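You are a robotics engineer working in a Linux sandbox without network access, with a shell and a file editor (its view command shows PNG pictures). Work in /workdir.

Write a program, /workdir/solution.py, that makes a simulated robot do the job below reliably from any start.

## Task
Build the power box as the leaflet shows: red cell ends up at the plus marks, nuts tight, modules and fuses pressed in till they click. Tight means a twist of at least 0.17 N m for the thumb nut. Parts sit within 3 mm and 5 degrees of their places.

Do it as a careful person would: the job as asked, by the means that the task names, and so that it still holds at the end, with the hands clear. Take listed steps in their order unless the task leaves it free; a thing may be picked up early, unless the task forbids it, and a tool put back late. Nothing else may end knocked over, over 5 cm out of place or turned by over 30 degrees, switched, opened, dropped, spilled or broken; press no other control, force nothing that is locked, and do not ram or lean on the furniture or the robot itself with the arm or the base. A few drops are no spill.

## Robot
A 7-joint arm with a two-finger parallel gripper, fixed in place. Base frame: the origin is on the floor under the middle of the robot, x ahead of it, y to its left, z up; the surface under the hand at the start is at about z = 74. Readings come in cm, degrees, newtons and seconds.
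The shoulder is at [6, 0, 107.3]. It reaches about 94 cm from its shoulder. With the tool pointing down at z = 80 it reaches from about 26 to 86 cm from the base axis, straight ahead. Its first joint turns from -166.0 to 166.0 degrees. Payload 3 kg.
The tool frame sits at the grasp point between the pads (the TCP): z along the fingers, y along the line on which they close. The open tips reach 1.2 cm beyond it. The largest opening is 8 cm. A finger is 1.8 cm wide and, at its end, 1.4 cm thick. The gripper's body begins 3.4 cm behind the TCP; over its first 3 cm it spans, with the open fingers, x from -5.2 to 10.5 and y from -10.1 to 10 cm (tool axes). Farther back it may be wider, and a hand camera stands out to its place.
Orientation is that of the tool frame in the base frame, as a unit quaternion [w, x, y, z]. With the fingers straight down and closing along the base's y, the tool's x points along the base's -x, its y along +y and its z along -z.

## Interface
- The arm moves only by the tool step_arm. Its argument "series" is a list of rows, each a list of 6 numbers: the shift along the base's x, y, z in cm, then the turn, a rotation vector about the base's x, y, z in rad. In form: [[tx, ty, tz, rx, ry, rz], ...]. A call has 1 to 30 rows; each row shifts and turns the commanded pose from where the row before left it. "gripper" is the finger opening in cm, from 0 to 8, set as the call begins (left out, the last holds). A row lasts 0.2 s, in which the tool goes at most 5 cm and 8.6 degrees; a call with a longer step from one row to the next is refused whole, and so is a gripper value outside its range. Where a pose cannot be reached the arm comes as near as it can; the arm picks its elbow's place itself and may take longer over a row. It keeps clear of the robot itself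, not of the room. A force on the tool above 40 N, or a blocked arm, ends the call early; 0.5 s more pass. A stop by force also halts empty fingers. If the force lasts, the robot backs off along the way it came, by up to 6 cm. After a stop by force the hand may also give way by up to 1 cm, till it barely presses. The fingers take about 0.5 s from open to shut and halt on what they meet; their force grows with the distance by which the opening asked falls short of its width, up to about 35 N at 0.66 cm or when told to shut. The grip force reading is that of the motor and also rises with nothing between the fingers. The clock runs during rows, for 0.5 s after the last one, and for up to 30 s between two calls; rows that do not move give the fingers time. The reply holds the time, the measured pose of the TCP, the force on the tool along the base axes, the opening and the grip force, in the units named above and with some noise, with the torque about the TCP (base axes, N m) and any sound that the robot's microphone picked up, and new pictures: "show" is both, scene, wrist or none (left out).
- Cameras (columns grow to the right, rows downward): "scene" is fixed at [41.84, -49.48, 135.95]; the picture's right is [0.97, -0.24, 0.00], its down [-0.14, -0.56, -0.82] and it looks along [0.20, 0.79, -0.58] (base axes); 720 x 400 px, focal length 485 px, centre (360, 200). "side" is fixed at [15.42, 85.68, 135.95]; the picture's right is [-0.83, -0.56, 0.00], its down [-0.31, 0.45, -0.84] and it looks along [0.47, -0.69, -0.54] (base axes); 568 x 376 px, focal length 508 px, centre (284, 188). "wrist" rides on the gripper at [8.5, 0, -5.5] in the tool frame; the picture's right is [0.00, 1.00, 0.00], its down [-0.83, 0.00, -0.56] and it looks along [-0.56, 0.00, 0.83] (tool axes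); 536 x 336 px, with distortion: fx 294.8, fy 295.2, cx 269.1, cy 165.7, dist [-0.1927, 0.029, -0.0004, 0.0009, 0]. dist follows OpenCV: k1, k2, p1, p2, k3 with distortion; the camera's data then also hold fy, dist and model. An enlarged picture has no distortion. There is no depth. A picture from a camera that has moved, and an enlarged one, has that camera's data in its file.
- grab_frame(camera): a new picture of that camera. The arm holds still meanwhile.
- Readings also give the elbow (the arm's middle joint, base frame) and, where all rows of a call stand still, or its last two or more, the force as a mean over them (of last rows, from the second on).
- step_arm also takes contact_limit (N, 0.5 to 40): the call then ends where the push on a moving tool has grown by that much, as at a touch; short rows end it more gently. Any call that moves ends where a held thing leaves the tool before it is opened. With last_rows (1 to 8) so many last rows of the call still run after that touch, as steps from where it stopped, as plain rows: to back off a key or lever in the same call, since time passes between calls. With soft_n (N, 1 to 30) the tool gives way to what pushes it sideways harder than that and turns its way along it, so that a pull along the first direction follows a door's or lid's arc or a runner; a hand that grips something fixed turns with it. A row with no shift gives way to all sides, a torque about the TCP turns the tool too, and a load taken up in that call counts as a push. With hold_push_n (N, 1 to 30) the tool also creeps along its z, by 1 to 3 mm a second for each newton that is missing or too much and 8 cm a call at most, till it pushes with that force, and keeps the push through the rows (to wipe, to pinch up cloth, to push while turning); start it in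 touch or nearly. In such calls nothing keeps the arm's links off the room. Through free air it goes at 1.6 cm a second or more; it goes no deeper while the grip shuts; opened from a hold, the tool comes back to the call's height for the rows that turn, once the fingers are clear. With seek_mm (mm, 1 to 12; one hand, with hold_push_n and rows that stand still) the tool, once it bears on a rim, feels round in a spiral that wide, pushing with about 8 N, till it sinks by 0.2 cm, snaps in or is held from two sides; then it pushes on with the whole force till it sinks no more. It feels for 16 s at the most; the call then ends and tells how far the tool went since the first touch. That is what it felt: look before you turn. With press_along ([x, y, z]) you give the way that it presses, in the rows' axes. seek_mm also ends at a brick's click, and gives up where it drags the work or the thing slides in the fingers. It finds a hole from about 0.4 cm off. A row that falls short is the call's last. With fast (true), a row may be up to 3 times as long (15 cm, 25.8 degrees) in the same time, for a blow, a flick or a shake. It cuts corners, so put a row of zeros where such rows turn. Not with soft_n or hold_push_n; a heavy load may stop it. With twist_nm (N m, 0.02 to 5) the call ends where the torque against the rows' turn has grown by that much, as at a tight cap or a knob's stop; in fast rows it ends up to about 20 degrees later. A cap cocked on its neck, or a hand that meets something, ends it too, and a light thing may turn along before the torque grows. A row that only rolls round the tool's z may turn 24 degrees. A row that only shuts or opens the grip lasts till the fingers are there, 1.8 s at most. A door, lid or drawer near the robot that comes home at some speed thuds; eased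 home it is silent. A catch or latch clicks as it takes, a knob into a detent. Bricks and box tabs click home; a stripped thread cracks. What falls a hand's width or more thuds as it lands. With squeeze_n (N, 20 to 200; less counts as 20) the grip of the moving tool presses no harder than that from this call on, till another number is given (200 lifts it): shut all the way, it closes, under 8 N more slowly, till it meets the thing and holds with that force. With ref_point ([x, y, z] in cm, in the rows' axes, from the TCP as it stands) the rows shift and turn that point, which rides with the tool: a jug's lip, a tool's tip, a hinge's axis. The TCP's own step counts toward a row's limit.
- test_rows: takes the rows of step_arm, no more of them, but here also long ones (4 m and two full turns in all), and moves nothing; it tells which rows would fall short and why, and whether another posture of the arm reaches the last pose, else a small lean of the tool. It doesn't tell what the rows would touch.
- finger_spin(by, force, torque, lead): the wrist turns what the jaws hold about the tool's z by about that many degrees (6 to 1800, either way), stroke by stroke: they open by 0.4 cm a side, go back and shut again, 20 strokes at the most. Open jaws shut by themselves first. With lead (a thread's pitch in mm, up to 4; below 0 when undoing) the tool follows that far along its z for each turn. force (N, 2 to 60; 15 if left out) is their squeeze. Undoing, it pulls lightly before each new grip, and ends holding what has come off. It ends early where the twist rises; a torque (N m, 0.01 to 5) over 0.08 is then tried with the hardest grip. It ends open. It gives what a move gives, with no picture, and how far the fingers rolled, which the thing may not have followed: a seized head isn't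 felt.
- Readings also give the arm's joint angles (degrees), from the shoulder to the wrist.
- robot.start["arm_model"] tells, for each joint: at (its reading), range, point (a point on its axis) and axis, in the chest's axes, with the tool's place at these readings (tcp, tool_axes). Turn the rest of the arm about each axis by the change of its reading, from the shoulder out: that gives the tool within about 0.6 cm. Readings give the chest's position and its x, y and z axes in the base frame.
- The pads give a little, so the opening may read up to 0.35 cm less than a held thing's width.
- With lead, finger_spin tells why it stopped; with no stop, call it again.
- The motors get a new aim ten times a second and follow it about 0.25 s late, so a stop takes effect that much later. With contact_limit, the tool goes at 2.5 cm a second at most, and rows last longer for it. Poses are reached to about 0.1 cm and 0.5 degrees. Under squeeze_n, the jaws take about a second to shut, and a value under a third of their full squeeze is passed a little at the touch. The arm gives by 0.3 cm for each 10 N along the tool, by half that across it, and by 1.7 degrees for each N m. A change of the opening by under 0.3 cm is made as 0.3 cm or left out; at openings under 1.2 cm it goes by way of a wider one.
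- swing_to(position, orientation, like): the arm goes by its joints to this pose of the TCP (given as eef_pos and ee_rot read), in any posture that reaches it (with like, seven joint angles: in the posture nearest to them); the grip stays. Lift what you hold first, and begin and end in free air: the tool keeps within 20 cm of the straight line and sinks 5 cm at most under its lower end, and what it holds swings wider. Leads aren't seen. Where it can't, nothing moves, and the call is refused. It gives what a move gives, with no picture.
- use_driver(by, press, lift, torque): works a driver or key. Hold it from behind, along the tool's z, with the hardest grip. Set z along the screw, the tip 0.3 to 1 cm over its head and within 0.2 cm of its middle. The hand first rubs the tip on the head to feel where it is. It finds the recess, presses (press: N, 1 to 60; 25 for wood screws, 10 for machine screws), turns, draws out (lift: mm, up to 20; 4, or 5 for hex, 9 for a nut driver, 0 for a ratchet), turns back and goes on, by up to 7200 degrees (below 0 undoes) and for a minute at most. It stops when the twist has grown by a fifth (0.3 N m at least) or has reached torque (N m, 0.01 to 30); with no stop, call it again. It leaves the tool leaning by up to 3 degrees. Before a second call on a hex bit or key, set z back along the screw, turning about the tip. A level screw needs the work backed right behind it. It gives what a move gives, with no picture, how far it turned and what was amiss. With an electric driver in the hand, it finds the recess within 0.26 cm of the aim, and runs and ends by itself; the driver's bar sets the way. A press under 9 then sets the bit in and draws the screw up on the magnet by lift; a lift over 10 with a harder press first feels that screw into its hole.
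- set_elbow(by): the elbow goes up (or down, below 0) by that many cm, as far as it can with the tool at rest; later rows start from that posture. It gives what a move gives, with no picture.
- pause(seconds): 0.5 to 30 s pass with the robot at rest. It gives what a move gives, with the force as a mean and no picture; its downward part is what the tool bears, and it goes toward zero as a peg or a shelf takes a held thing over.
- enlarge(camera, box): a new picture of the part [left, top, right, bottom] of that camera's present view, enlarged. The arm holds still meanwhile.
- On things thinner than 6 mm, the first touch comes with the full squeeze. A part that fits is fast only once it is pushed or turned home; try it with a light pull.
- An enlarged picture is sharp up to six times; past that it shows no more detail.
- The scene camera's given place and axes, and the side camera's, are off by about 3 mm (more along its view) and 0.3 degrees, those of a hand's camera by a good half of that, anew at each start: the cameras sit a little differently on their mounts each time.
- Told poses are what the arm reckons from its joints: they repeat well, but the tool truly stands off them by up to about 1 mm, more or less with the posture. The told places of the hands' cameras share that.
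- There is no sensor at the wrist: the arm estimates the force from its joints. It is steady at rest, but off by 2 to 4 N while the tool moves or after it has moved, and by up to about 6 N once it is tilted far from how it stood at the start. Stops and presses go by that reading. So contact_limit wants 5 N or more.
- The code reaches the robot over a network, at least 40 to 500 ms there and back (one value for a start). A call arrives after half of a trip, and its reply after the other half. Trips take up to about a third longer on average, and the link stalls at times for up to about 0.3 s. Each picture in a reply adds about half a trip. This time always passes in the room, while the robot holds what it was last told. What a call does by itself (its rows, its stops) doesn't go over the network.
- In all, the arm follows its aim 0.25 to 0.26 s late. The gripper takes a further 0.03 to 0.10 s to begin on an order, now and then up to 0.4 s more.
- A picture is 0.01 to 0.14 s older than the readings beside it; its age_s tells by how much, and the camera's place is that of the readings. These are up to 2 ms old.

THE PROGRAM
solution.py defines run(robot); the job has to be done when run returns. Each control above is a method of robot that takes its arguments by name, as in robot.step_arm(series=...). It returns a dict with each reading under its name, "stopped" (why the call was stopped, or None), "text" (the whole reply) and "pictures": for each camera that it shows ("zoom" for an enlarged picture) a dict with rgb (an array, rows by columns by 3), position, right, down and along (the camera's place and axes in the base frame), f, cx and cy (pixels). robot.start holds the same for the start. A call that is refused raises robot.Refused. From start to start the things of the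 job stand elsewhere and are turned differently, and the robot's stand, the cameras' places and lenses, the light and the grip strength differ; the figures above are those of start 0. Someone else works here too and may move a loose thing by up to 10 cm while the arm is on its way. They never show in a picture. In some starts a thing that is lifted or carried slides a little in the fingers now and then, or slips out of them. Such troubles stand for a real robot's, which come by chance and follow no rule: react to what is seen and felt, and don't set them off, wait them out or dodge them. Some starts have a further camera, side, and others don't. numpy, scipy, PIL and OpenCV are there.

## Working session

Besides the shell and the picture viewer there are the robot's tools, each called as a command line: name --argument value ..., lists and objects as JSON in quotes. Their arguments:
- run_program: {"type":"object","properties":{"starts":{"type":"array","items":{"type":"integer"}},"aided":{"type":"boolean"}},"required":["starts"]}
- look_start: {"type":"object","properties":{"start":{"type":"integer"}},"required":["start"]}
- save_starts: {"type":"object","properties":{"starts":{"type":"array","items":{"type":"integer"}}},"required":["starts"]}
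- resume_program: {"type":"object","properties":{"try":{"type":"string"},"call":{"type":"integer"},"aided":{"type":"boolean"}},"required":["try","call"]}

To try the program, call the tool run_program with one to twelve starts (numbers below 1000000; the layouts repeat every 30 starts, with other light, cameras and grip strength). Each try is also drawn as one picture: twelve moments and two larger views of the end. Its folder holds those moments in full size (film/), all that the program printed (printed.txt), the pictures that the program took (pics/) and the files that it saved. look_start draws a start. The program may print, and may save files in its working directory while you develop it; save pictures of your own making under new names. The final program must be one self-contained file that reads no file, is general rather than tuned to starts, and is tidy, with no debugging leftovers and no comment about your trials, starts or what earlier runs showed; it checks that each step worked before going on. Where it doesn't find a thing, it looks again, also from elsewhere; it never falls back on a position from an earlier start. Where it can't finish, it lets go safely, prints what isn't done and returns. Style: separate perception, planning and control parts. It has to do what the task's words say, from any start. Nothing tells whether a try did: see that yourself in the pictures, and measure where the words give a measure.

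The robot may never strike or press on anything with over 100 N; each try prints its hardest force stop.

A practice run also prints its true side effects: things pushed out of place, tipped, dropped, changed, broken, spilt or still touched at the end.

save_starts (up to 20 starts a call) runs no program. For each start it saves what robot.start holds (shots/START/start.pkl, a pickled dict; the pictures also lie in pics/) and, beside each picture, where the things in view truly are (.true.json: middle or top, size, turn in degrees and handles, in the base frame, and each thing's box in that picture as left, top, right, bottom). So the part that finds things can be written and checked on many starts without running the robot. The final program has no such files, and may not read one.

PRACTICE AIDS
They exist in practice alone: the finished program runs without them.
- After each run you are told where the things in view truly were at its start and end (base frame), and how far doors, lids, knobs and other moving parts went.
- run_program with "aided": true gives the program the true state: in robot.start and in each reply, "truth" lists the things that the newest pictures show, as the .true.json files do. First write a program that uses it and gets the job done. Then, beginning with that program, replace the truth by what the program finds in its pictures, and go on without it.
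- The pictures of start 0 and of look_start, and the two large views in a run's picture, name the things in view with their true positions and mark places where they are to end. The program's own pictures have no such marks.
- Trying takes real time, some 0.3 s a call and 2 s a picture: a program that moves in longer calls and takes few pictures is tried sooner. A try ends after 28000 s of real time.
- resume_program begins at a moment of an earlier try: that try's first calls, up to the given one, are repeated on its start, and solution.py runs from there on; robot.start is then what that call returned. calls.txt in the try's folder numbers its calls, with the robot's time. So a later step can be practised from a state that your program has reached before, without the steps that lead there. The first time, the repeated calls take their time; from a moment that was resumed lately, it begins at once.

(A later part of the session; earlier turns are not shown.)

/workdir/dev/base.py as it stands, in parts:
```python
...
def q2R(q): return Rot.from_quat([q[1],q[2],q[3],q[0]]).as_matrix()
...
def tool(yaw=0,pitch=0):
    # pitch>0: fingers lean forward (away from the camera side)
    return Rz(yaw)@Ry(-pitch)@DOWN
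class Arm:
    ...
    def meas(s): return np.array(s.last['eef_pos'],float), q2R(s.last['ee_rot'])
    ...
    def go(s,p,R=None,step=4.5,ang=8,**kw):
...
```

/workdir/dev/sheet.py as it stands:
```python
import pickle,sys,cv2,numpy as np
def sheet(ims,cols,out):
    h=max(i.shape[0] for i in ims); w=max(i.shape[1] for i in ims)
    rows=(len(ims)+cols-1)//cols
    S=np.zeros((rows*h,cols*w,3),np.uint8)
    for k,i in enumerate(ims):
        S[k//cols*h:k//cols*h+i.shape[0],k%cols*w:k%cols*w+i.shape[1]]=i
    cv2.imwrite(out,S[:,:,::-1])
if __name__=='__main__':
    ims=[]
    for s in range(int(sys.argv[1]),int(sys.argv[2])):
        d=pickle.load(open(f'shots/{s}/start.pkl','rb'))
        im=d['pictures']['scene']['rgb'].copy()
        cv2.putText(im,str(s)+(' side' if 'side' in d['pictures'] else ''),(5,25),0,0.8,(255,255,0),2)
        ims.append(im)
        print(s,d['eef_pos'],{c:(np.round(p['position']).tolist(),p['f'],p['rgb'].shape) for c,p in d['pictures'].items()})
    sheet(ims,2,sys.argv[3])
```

View /workdir/view/c.png

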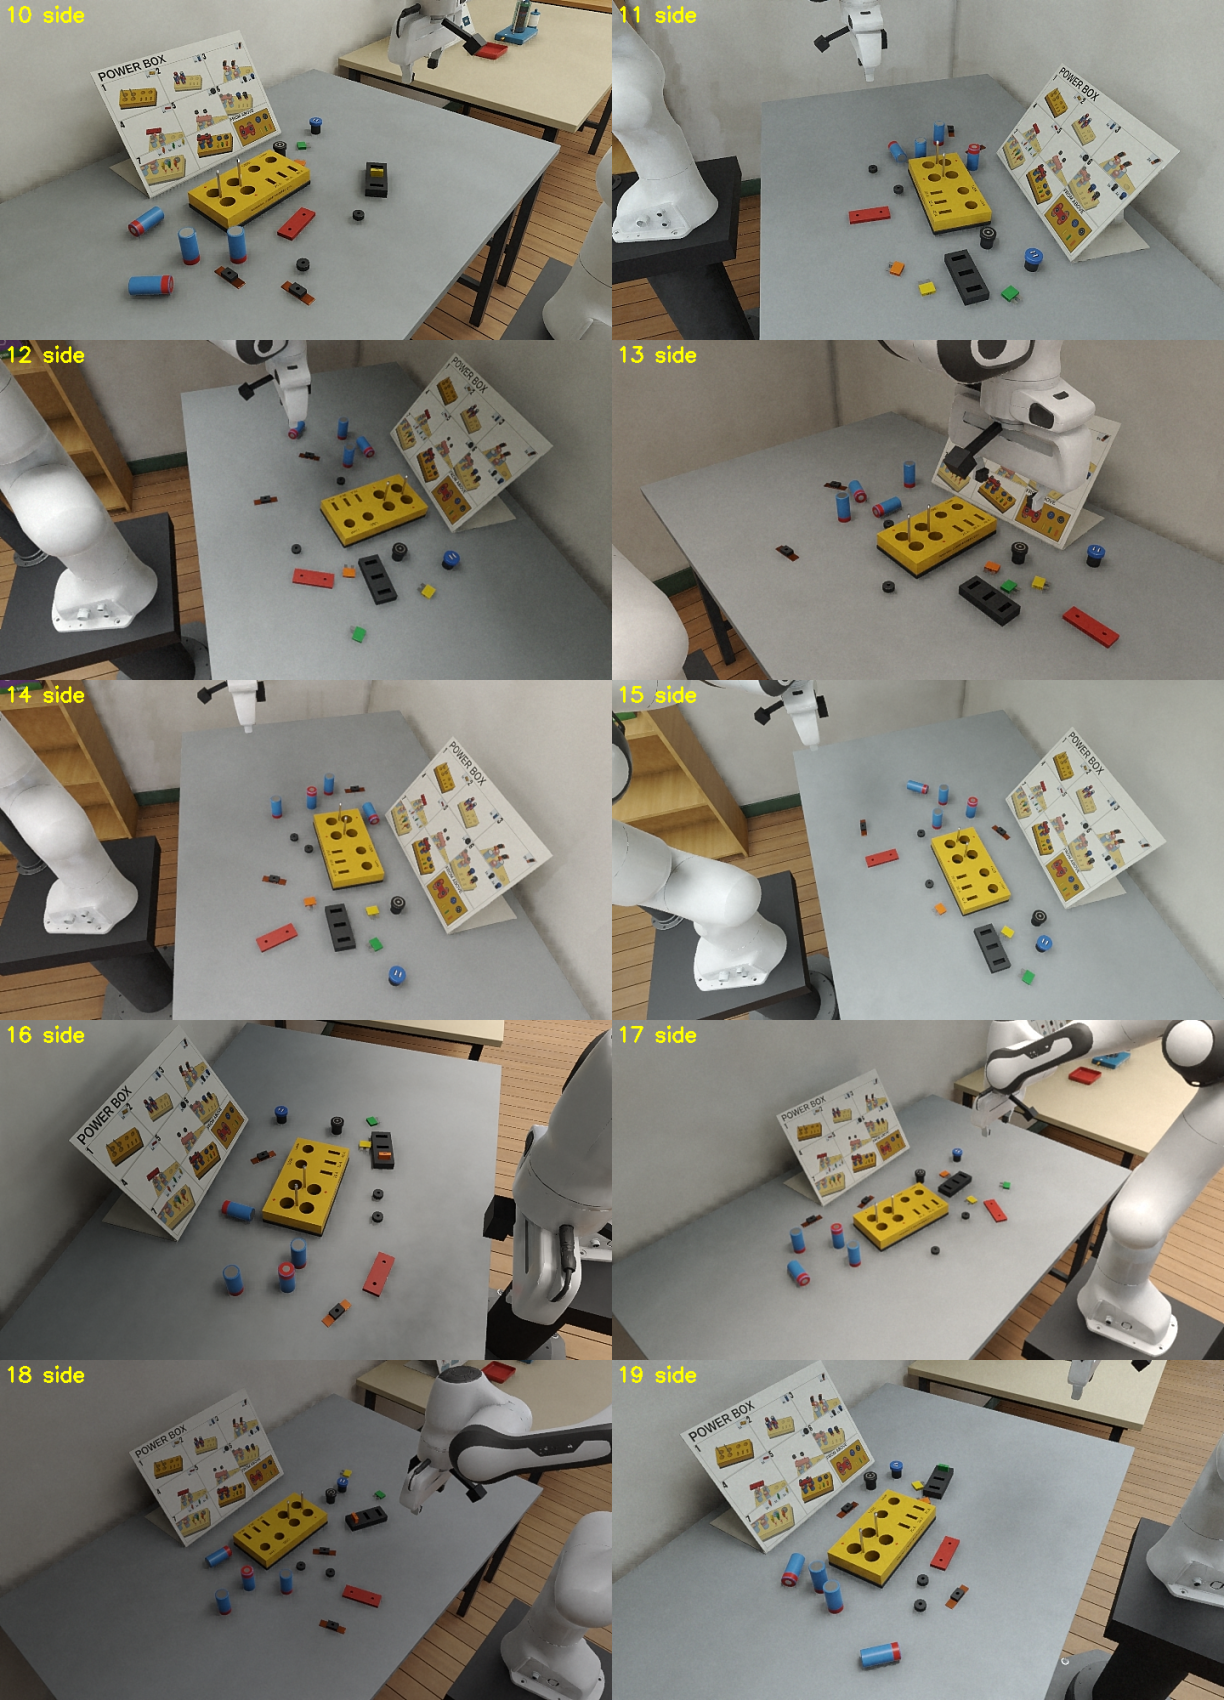

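```bash
cd /workdir; ls runs/006_start0; cat > dev/handgrid.py <<'E'
import pickle,cv2,numpy as np,sys
sys.path.insert(0,'dev')
from sheet import sheet
out=pickle.load(open('runs/006_start0/hand.pkl','rb'))
def project(pic,P):
    d=np.asarray(P,float)-pic['position']
    x=d@pic['right']/(d@pic['along']); y=d@pic['down']/(d@pic['along'])
    return np.array([pic['f']*x+pic['cx'],pic.get('fy',pic['f'])*y+pic['cy']])
ims=[]
for k,(p,R,g,pic,q) in enumerate(out):
    if k//3 not in (0,1): continue
    im=np.clip(pic['rgb']*1.3,0,255).astype(np.uint8).copy()
    ax=0 if k//3==0 else 1
    st=2 if k%3==0 else 1
    for u in range(-14,15,st):
        for z in range(-24,3,st):
            v=np.zeros(3); v[ax]=u; v[2]=z
            c=project(pic,p+R@v)
            cv2.circle(im,tuple(int(round(x)) for x in c),2 if (u==0 or z==0) else 1,(255,0,0) if (u==0 or z==0) else (0,255,0),-1)
            if u==0 and z%2==0: cv2.putText(im,str(z),(int(c[0])+3,int(c[1])-2),0,.35,(255,255,0),1)
            if z==2 and u%2==0: cv2.putText(im,str(u),(int(c[0])+3,int(c[1])-2),0,.35,(255,255,0),1)
    ims.append(im)
sheet([ims[i] for i in (0,3,1,4,2,5)],2,'view/a.png')
E
python3 dev/handgrid.py
```

```text
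calls.txt
film
film.png
hand.pkl
pics
printed.txt
solution.py
```

View /workdir/view/a.png

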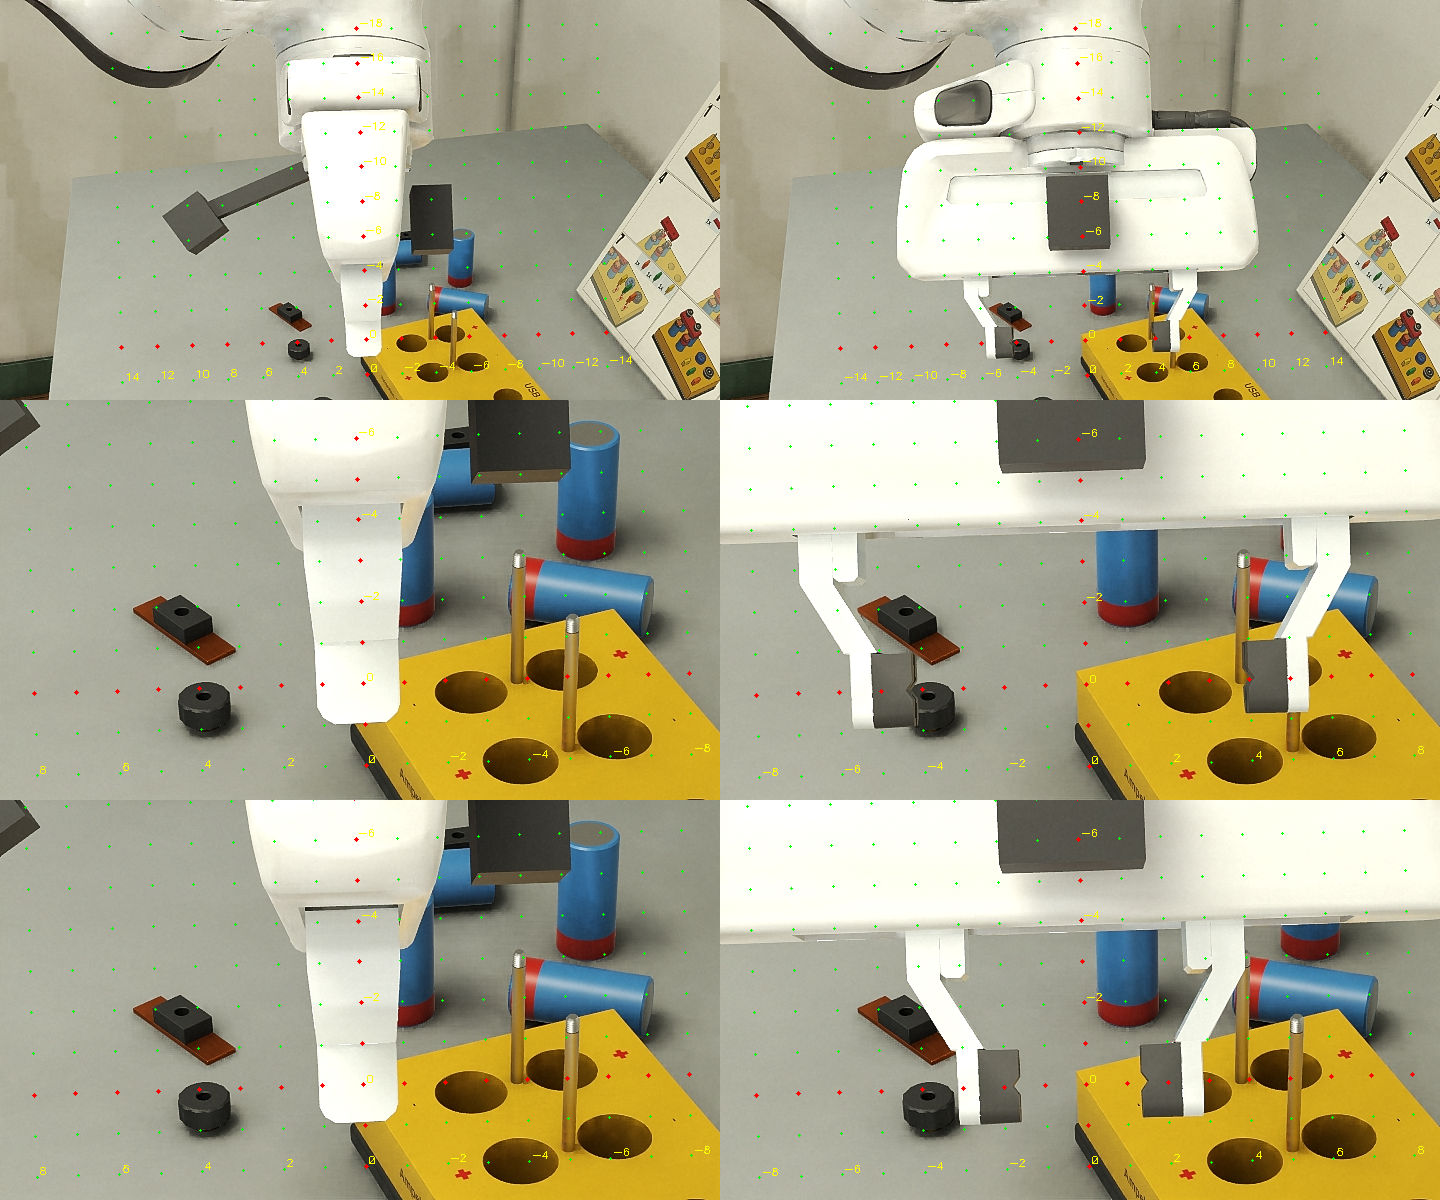

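```bash
cd /workdir
cat dev/base.py > solution.py; cat >> solution.py <<'E'
def run(robot):
    a=Arm(robot); out=[]
    def zoom(tag,w,cy=166):
        h=w*336/536
        z=robot.enlarge(camera='wrist',box=[int(269-w/2),int(cy-h/2),int(269+w/2),int(cy+h/2)])
        out.append((tag,z['pictures']['zoom'],{k:a.last[k] for k in ('eef_pos','ee_rot','joint angles','finger_gap')}))
    def settle():
        a.last=robot.step_arm(series=[[0]*6]*2)
    c=np.array([65.7,19,78.])
    a.go([60,19,100],tool(0,0))
    for yaw in (-120,-60,0,60,120):
        a.go([65.7,19,96],tool(yaw+15,0)); settle(); 
        print(yaw,np.round(a.meas()[0]-a.p,2),np.round(np.degrees(Rot.from_matrix(a.meas()[1]@a.R.T).as_rotvec()),2),a.last['joint angles'])
        zoom('case',400,130)
    for yaw in (100,10,-80):
        for dy in (6,-6):
            a.go([65.7,19+dy,90],tool(yaw,0)); settle(); zoom('case',300,140)
    a.go([60,19,95],tool(10,0))
    for g in (8,3,0):
        a.last=robot.step_arm(series=[[0]*6]*6,gripper=g); print(a.last['finger_gap'],a.last['gripper_force'])
        zoom('fingers',{8:380,3:200,0:130}[g],270)
    robot.step_arm(series=[[0]*6]*3,gripper=8)
    # small steps
    for d in ([.05,0,0],[.05,0,0],[-.05,0,0],[0,.03,0],[0,-.03,0],[0,0,-.05],[0,0,.05]):
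        p0=a.meas()[0]; a.go(a.p+d); print(d,np.round(a.meas()[0]-p0,2),np.round(a.meas()[0]-a.p,2),a.last['ft_force'])
    T=robot.start['truth']
    for i,w in ((3,150),(1,150),(6,150),(7,230),(9,90),(10,250),(12,100),(13,120),(14,120)):
        t=T[i]; c=np.array(t['centre'])
        a.go([a.p[0],a.p[1],95])
        for yaw in (-50,20,90):
            y=yaw+np.degrees(np.arctan2(c[1],c[0]))
            if yaw==-50: a.go([c[0],c[1],95],tool(y,0))
            a.go(c+[0,0,10],tool(y,0)); settle()
            zoom(t['name'],w,140)
    pickle.dump(out,open('cal.pkl','wb'))
    print(a.last['text'])
    print(robot.test_rows(series=[[30,0,0,0,0,0],[30,0,0,0,0,0]]))
E
```

```text
(no output)
```

run_program --starts '[0]' --aided true

```text
start 0: the program crashed; ended at 43 s after 37 calls; force stops 0; side effects: none; picture: runs/007_start0/film.png
truly, at the start (base frame, cm): power box case middle [65.7, 19.0, 79.8], turned -82.0 degrees; battery cell middle [62.2, 41.0, 77.5], turned 30.0 degrees; battery cell middle [70.8, 37.7, 75.6], turned -121.0 degrees; battery cell middle [66.1, 51.3, 75.6], turned -97.0 degrees; battery cell middle [73.3, 44.7, 77.5], turned 29.0 degrees; copper link middle [69.1, 56.4, 74.6], turned 90.0 degrees; copper link middle [50.7, 42.0, 74.6], turned 27.0 degrees; clamp plate middle [50.3, 11.5, 74.5], turned 15.0 degrees; thumb nut middle [50.6, 33.8, 74.8], turned 94.0 degrees; thumb nut middle [51.4, 22.8, 74.8], turned -38.0 degrees; yellow fuse middle [56.0, -5.2, 76.1], turned -103.0 degrees; green fuse middle [72.7, -8.0, 74.4], turned 147.0 degrees; orange fuse middle [65.3, -2.1, 74.4], turned -91.0 degrees; usb module middle [80.7, -4.1, 76.0], turned 99.0 degrees; lamp module middle [81.9, 8.4, 76.0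], turned -37.0 degrees; fuse holder middle [56.0, -5.2, 75.1], turned -103.0 degrees
truly, at the end (base frame, cm): power box case middle [65.7, 19.0, 79.8], turned -82.0 degrees; battery cell middle [62.2, 41.0, 77.5], turned 30.0 degrees; battery cell middle [70.8, 37.7, 75.6], turned -121.0 degrees; battery cell middle [66.1, 51.3, 75.6], turned -97.0 degrees; battery cell middle [73.3, 44.7, 77.5], turned 29.0 degrees; copper link middle [69.1, 56.4, 74.6], turned 90.0 degrees; copper link middle [50.7, 42.0, 74.6], turned 27.0 degrees; clamp plate middle [50.3, 11.5, 74.5], turned 15.0 degrees; thumb nut middle [50.6, 33.8, 74.8], turned 94.0 degrees; thumb nut middle [51.4, 22.8, 74.8], turned -38.0 degrees; yellow fuse middle [56.0, -5.2, 76.1], turned -103.0 degrees; green fuse middle [72.7, -8.0, 74.4], turned 147.0 degrees; orange fuse middle [65.3, -2.1, 74.4], turned -91.0 degrees; usb module middle [80.7, -4.1, 76.0], turned 99.0 degrees; lamp module middle [81.9, 8.4, 76.0], turned -37.0 degrees; fuse holder middle [56.0, -5.2, 75.1], turned -103.0 degrees
-120 [ 0.08  0.01 -0.09] [0.02 0.16 0.05] [30.2, 21.0, -13.6, 107.9, 6.3, 52.0, 118.4]
-60 [ 0.05  0.05 -0.1 ] [-0.11  0.04 -0.03] [22.5, 20.5, -5.2, 108.1, 2.3, 51.6, 61.2]
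0 [ 0.04  0.03 -0.1 ] [ 0.    0.   -0.05] [14.8, 20.4, 3.1, 108.2, -1.4, 51.4, 3.6]
60 [ 0.03  0.   -0.06] [ 0.07 -0.09  0.05] [7.1, 20.6, 11.4, 108.3, -5.1, 51.4, -54.1]
120 [ 0.02  0.05 -0.1 ] [ 0.17 -0.19  0.08] [-0.8, 21.4, 20.1, 108.3, -9.1, 51.6, -111.5]
8.0 0.2
Traceback (most recent call last):
  File "solution.py", line 56, in run
    zoom('fingers',{8:380,3:200,0:130}[g],270)
    ~~~~^^^^^^^^^^^^^^^^^^^^^^^^^^^^^^^^^^^^^^
  File "solution.py", line 40, in zoom
    z=robot.enlarge(camera='wrist',box=[int(269-w/2),int(cy-h/2),int(269+w/2),int(cy+h/2)])
Refused: 389 is not a number from 0 to 336
```

```bash
cd /workdir; sed -i 's/int(cy+h\/2)\]/min(336,int(cy+h\/2))]/; s/int(cy-h\/2),/max(0,int(cy-h\/2)),/' solution.py; grep -n "enlarge" solution.py
```

```text
40:        z=robot.enlarge(camera='wrist',box=[int(269-w/2),max(0,int(cy-h/2)),int(269+w/2),min(336,int(cy+h/2))])
```

run_program --starts '[0]' --aided true

```text
start 0: the program ran to its end; ended at 188 s after 149 calls; force stops 0; side effects: none; picture: runs/008_start0/film.png
truly, at the start (base frame, cm): power box case middle [65.7, 19.0, 79.8], turned -82.0 degrees; battery cell middle [62.2, 41.0, 77.5], turned 30.0 degrees; battery cell middle [70.8, 37.7, 75.6], turned -121.0 degrees; battery cell middle [66.1, 51.3, 75.6], turned -97.0 degrees; battery cell middle [73.3, 44.7, 77.5], turned 29.0 degrees; copper link middle [69.1, 56.4, 74.6], turned 90.0 degrees; copper link middle [50.7, 42.0, 74.6], turned 27.0 degrees; clamp plate middle [50.3, 11.5, 74.5], turned 15.0 degrees; thumb nut middle [50.6, 33.8, 74.8], turned 94.0 degrees; thumb nut middle [51.4, 22.8, 74.8], turned -38.0 degrees; yellow fuse middle [56.0, -5.2, 76.1], turned -103.0 degrees; green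 fuse middle [72.7, -8.0, 74.4], turned 147.0 degrees; orange fuse middle [65.3, -2.1, 74.4], turned -91.0 degrees; usb module middle [80.7, -4.1, 76.0], turned 99.0 degrees; lamp module middle [81.9, 8.4, 76.0], turned -37.0 degrees; fuse holder middle [56.0, -5.2, 75.1], turned -103.0 degrees
truly, at the end (base frame, cm): power box case middle [65.7, 19.0, 79.8], turned -82.0 degrees; battery cell middle [62.2, 41.0, 77.5], turned 30.0 degrees; battery cell middle [70.8, 37.7, 75.6], turned -121.0 degrees; battery cell middle [66.1, 51.3, 75.6], turned -97.0 degrees; battery cell middle [73.3, 44.7, 77.5], turned 29.0 degrees; copper link middle [69.1, 56.4, 74.6], turned 90.0 degrees; copper link middle [50.7, 42.0, 74.6], turned 27.0 degrees; clamp plate middle [50.3, 11.5, 74.5], turned 15.0 degrees; thumb nut middle [50.6, 33.8, 74.8], turned 94.0 degrees; thumb nut middle [51.4, 22.8, 74.8], turned -38.0 degrees; yellow fuse middle [56.0, -5.2, 76.1], turned -103.0 degrees; green fuse middle [72.7, -8.0, 74.4], turned 147.0 degrees; orange fuse middle [65.3, -2.1, 74.4], turned -91.0 degrees; usb module middle [80.7, -4.1, 76.0], turned 99.0 degrees; lamp module middle [81.9, 8.4, 76.0], turned -37.0 degrees; power box leaflet middle [97.0, 17.7, 87.3], turned -88.0 degrees
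, 0.0, 1.0]]
{'stopped': None, 'text': 'would fall short: row 1, 2 (row 1: the arm is stretched; short by 25.6 cm and 0.0 degrees; no clear posture reaches the last pose from here)', 'would fall short': 'row 1, 2 (row 1: the arm is stretched; short by 25.6 cm and 0.0 degrees; no clear posture reaches the last pose from here)', 'truth': [{'name': 'power box case', 'centre': [65.7, 19.0, 79.8], 'size': [25.0, 14.0, 11.6], 'yaw': -82.0, 'tilt': 0, 'foot_top_z': [74.0, 85.5]}, {'name': 'battery cell', 'centre': [62.2, 41.0, 77.5], 'size': [3.2, 3.2, 7.0], 'yaw': 30.0, 'tilt': 180, 'foot_top_z': [74.0, 81.0]}, {'name': 'battery cell', 'centre': [70.8, 37.7, 75.6], 'size': [3.2, 3.2, 7.0], 'yaw': -121.0, 'tilt': 90, 'foot_top_z': [74.0, 77.2]}, {'name': 'battery cell', 'centre': [66.1, 51.3, 75.6], 'size': [3.2, 3.2, 7.0], 'yaw': -97.0, 'tilt': 90, 'foot_top_z': [74.0, 77.2]}, {'name': 'battery cell', 'centre': [73.3, 44.7, 77.5], 'size': [3.2, 3.2, 7.0], 'yaw': 29.0, 'tilt': 180, 'foot_top_z': [74.0, 81.0]}, {'name': 'copper link', 'centre': [69.1, 56.4, 74.6], 'size': [1.8, 6.6, 1.3], 'yaw': 90.0, 'tilt': 0, 'foot_top_z': [74.0, 75.3]}, {'name': 'copper link', 'centre': [50.7, 42.0, 74.6], 'size': [1.8, 6.6, 1.3], 'yaw': 27.0, 'tilt': 0, 'foot_top_z': [74.0, 75.3]}, {'name': 'clamp plate', 'centre': [50.3, 11.5, 74.5], 'size': [9.6, 3.6, 1.0], 'yaw': 15.0, 'tilt': 0, 'foot_top_z': [74.0, 75.0]}, {'name': 'thumb nut', 'centre': [50.6, 33.8, 74.8], 'size': [2.4, 2.4, 1.7], 'yaw': 94.0, 'tilt': 0, 'foot_top_z': [74.0, 75.7]}, {'name': 'thumb nut', 'centre': [51.4, 22.8, 74.8], 'size': [2.4, 2.4, 1.7], 'yaw': -38.0, 'tilt': 0, 'foot_top_z': [74.0, 75.7]}, {'name': 'yellow fuse', 'centre': [56.0, -5.2, 76.1], 'size': [0.9, 2.9, 3.4], 'yaw': -103.0, 'tilt': 0, 'foot_top_z': [74.4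, 77.8]}, {'name': 'green fuse', 'centre': [72.7, -8.0, 74.4], 'size': [0.9, 2.9, 3.4], 'yaw': 147.0, 'tilt': 90, 'foot_top_z': [74.0, 74.9]}, {'name': 'orange fuse', 'centre': [65.3, -2.1, 74.4], 'size': [0.9, 2.9, 3.4], 'yaw': -91.0, 'tilt': 90, 'foot_top_z': [74.0, 74.9]}, {'name': 'usb module', 'centre': [80.7, -4.1, 76.0], 'size': [3.6, 3.6, 4.0], 'yaw': 99.0, 'tilt': 0, 'foot_top_z': [74.0, 78.0]}, {'name': 'lamp module', 'centre': [81.9, 8.4, 76.0], 'size': [3.6, 3.6, 4.0], 'yaw': -37.0, 'tilt': 0, 'foot_top_z': [74.0, 78.0]}, {'name': 'power box leaflet', 'centre': [97.0, 17.7, 87.3], 'size': [42.0, 19.3, 26.5], 'yaw': -88.0, 'tilt': 0, 'foot_top_z': [74.0, 100.5]}], 'pictures': {}}
```

```bash
cd /workdir; sed -n 6,15p runs/008_start0/printed.txt; python3 - <<'E'
import pickle,sys,numpy as np,cv2
sys.path.insert(0,'dev')
from sheet import sheet
from base import *
out=pickle.load(open('runs/008_start0/cal.pkl','rb'))
print([ (i,o[0][:6]) for i,o in enumerate(out)])
M=[];P=[]
for t,pic,rd in out:
    R=q2R(rd['ee_rot']); C=np.c_[pic['right'],pic['down'],pic['along']]
    M.append(R.T@C); P.append(R.T@(pic['position']-rd['eef_pos']))
print(np.mean(M,0).round(5),np.std(M,0).round(5),np.mean(P,0),np.std(P,0))
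for s in range(0,20,4):
    d=pickle.load(open(f'shots/{s}/start.pkl','rb')); pic=d['pictures']['wrist']
    R=np.array(d['arm_model']['tool_axes']).T; C=np.c_[pic['right'],pic['down'],pic['along']]
    print((R.T@C)[:,2].round(4),(R.T@(pic['position']-d['eef_pos'])).round(2),pic['dist'],pic['cx'],pic['cy'],pic['fy'], d['arm_model']['point'][0],d['chest position'])
b=lambda i:np.clip(out[i][1]['rgb']*1.35,0,255).astype(np.uint8)
sheet([b(i) for i in (2,7,8,11,12,13,14,18,21,24,27,30,33,36,39)],3,'view/a.png')
E
```

```text
8.0 0.0
3.04 0.1
0.0 25.2
[0.05, 0, 0] [0.09 0.07 0.04] [-0.01  0.04 -0.03] [0.0, -1.2, -0.7]
[0.05, 0, 0] [ 0.   -0.02  0.01] [-0.06  0.02 -0.02] [0.1, -1.1, -0.7]
[-0.05, 0, 0] [0. 0. 0.] [-0.01  0.02 -0.02] [0.1, -1.2, -0.7]
[0, 0.03, 0] [0. 0. 0.] [-0.01 -0.01 -0.02] [0.1, -1.1, -0.7]
[0, -0.03, 0] [0. 0. 0.] [-0.01  0.02 -0.02] [0.0, -1.1, -0.8]
[0, 0, -0.05] [0. 0. 0.] [-0.01  0.02  0.03] [0.1, -1.1, -0.7]
[0, 0, 0.05] [0. 0. 0.] [-0.01  0.02 -0.02] [0.1, -1.2, -0.7]
[(0, 'case'), (1, 'case'), (2, 'case'), (3, 'case'), (4, 'case'), (5, 'case'), (6, 'case'), (7, 'case'), (8, 'case'), (9, 'case'), (10, 'case'), (11, 'finger'), (12, 'finger'), (13, 'finger'), (14, 'batter'), (15, 'batter'), (16, 'batter'), (17, 'batter'), (18, 'batter'), (19, 'batter'), (20, 'copper'), (21, 'copper'), (22, 'copper'), (23, 'clamp '), (24, 'clamp '), (25, 'clamp '), (26, 'thumb '), (27, 'thumb '), (28, 'thumb '), (29, 'yellow'), (30, 'yellow'), (31, 'yellow'), (32, 'orange'), (33, 'orange'), (34, 'orange'), (35, 'usb mo'), (36, 'usb mo'), (37, 'usb mo'), (38, 'lamp m'), (39, 'lamp m'), (40, 'lamp m')]
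[[ 9.0000e-04 -8.2664e-01 -5.6275e-01]
 [ 1.0000e+00  5.4000e-04  8.2000e-04]
 [-3.6000e-04 -5.6275e-01  8.2663e-01]] [[9.4e-04 5.7e-04 8.4e-04]
 [3.0e-05 9.5e-04 1.1e-03]
 [1.1e-03 8.4e-04 5.9e-04]] [ 8.50567458e+00  1.57459666e-03 -5.49392277e+00] [0.01705765 0.01832916 0.01874529]
[-0.5626  0.0015  0.8267] [ 8.52 -0.   -5.48] [-0.1927  0.029  -0.0004  0.0009  0.    ] 269.1 165.7 295.2 [6.0, 0.0, 0.0] [-0.0, 0.0, 107.3]
[-0.5636  0.0013  0.826 ] [ 8.52  0.01 -5.48] [-0.1927  0.029  -0.0004  0.0009  0.    ] 269.1 165.7 295.2 [6.0, 0.0, 0.0] [0.01, 0.0, 107.31]
[-0.5625  0.0019  0.8268] [ 8.52  0.   -5.47] [-0.1927  0.029  -0.0004  0.0009  0.    ] 269.1 165.7 295.2 [6.0, 0.0, 0.0] [-0.01, -0.01, 107.29]
[-5.629e-01 -5.000e-04  8.265e-01] [ 8.52 -0.01 -5.48] [-0.1927  0.029  -0.0004  0.0009  0.    ] 269.1 165.7 295.2 [6.0, 0.0, 0.0] [0.01, -0.0, 107.28]
[-5.628e-01 -7.000e-04  8.266e-01] [ 8.51  0.01 -5.48] [-0.1927  0.029  -0.0004  0.0009  0.    ] 269.1 165.7 295.2 [6.0, 0.0, 0.0] [-0.0, -0.0, 107.3]
```

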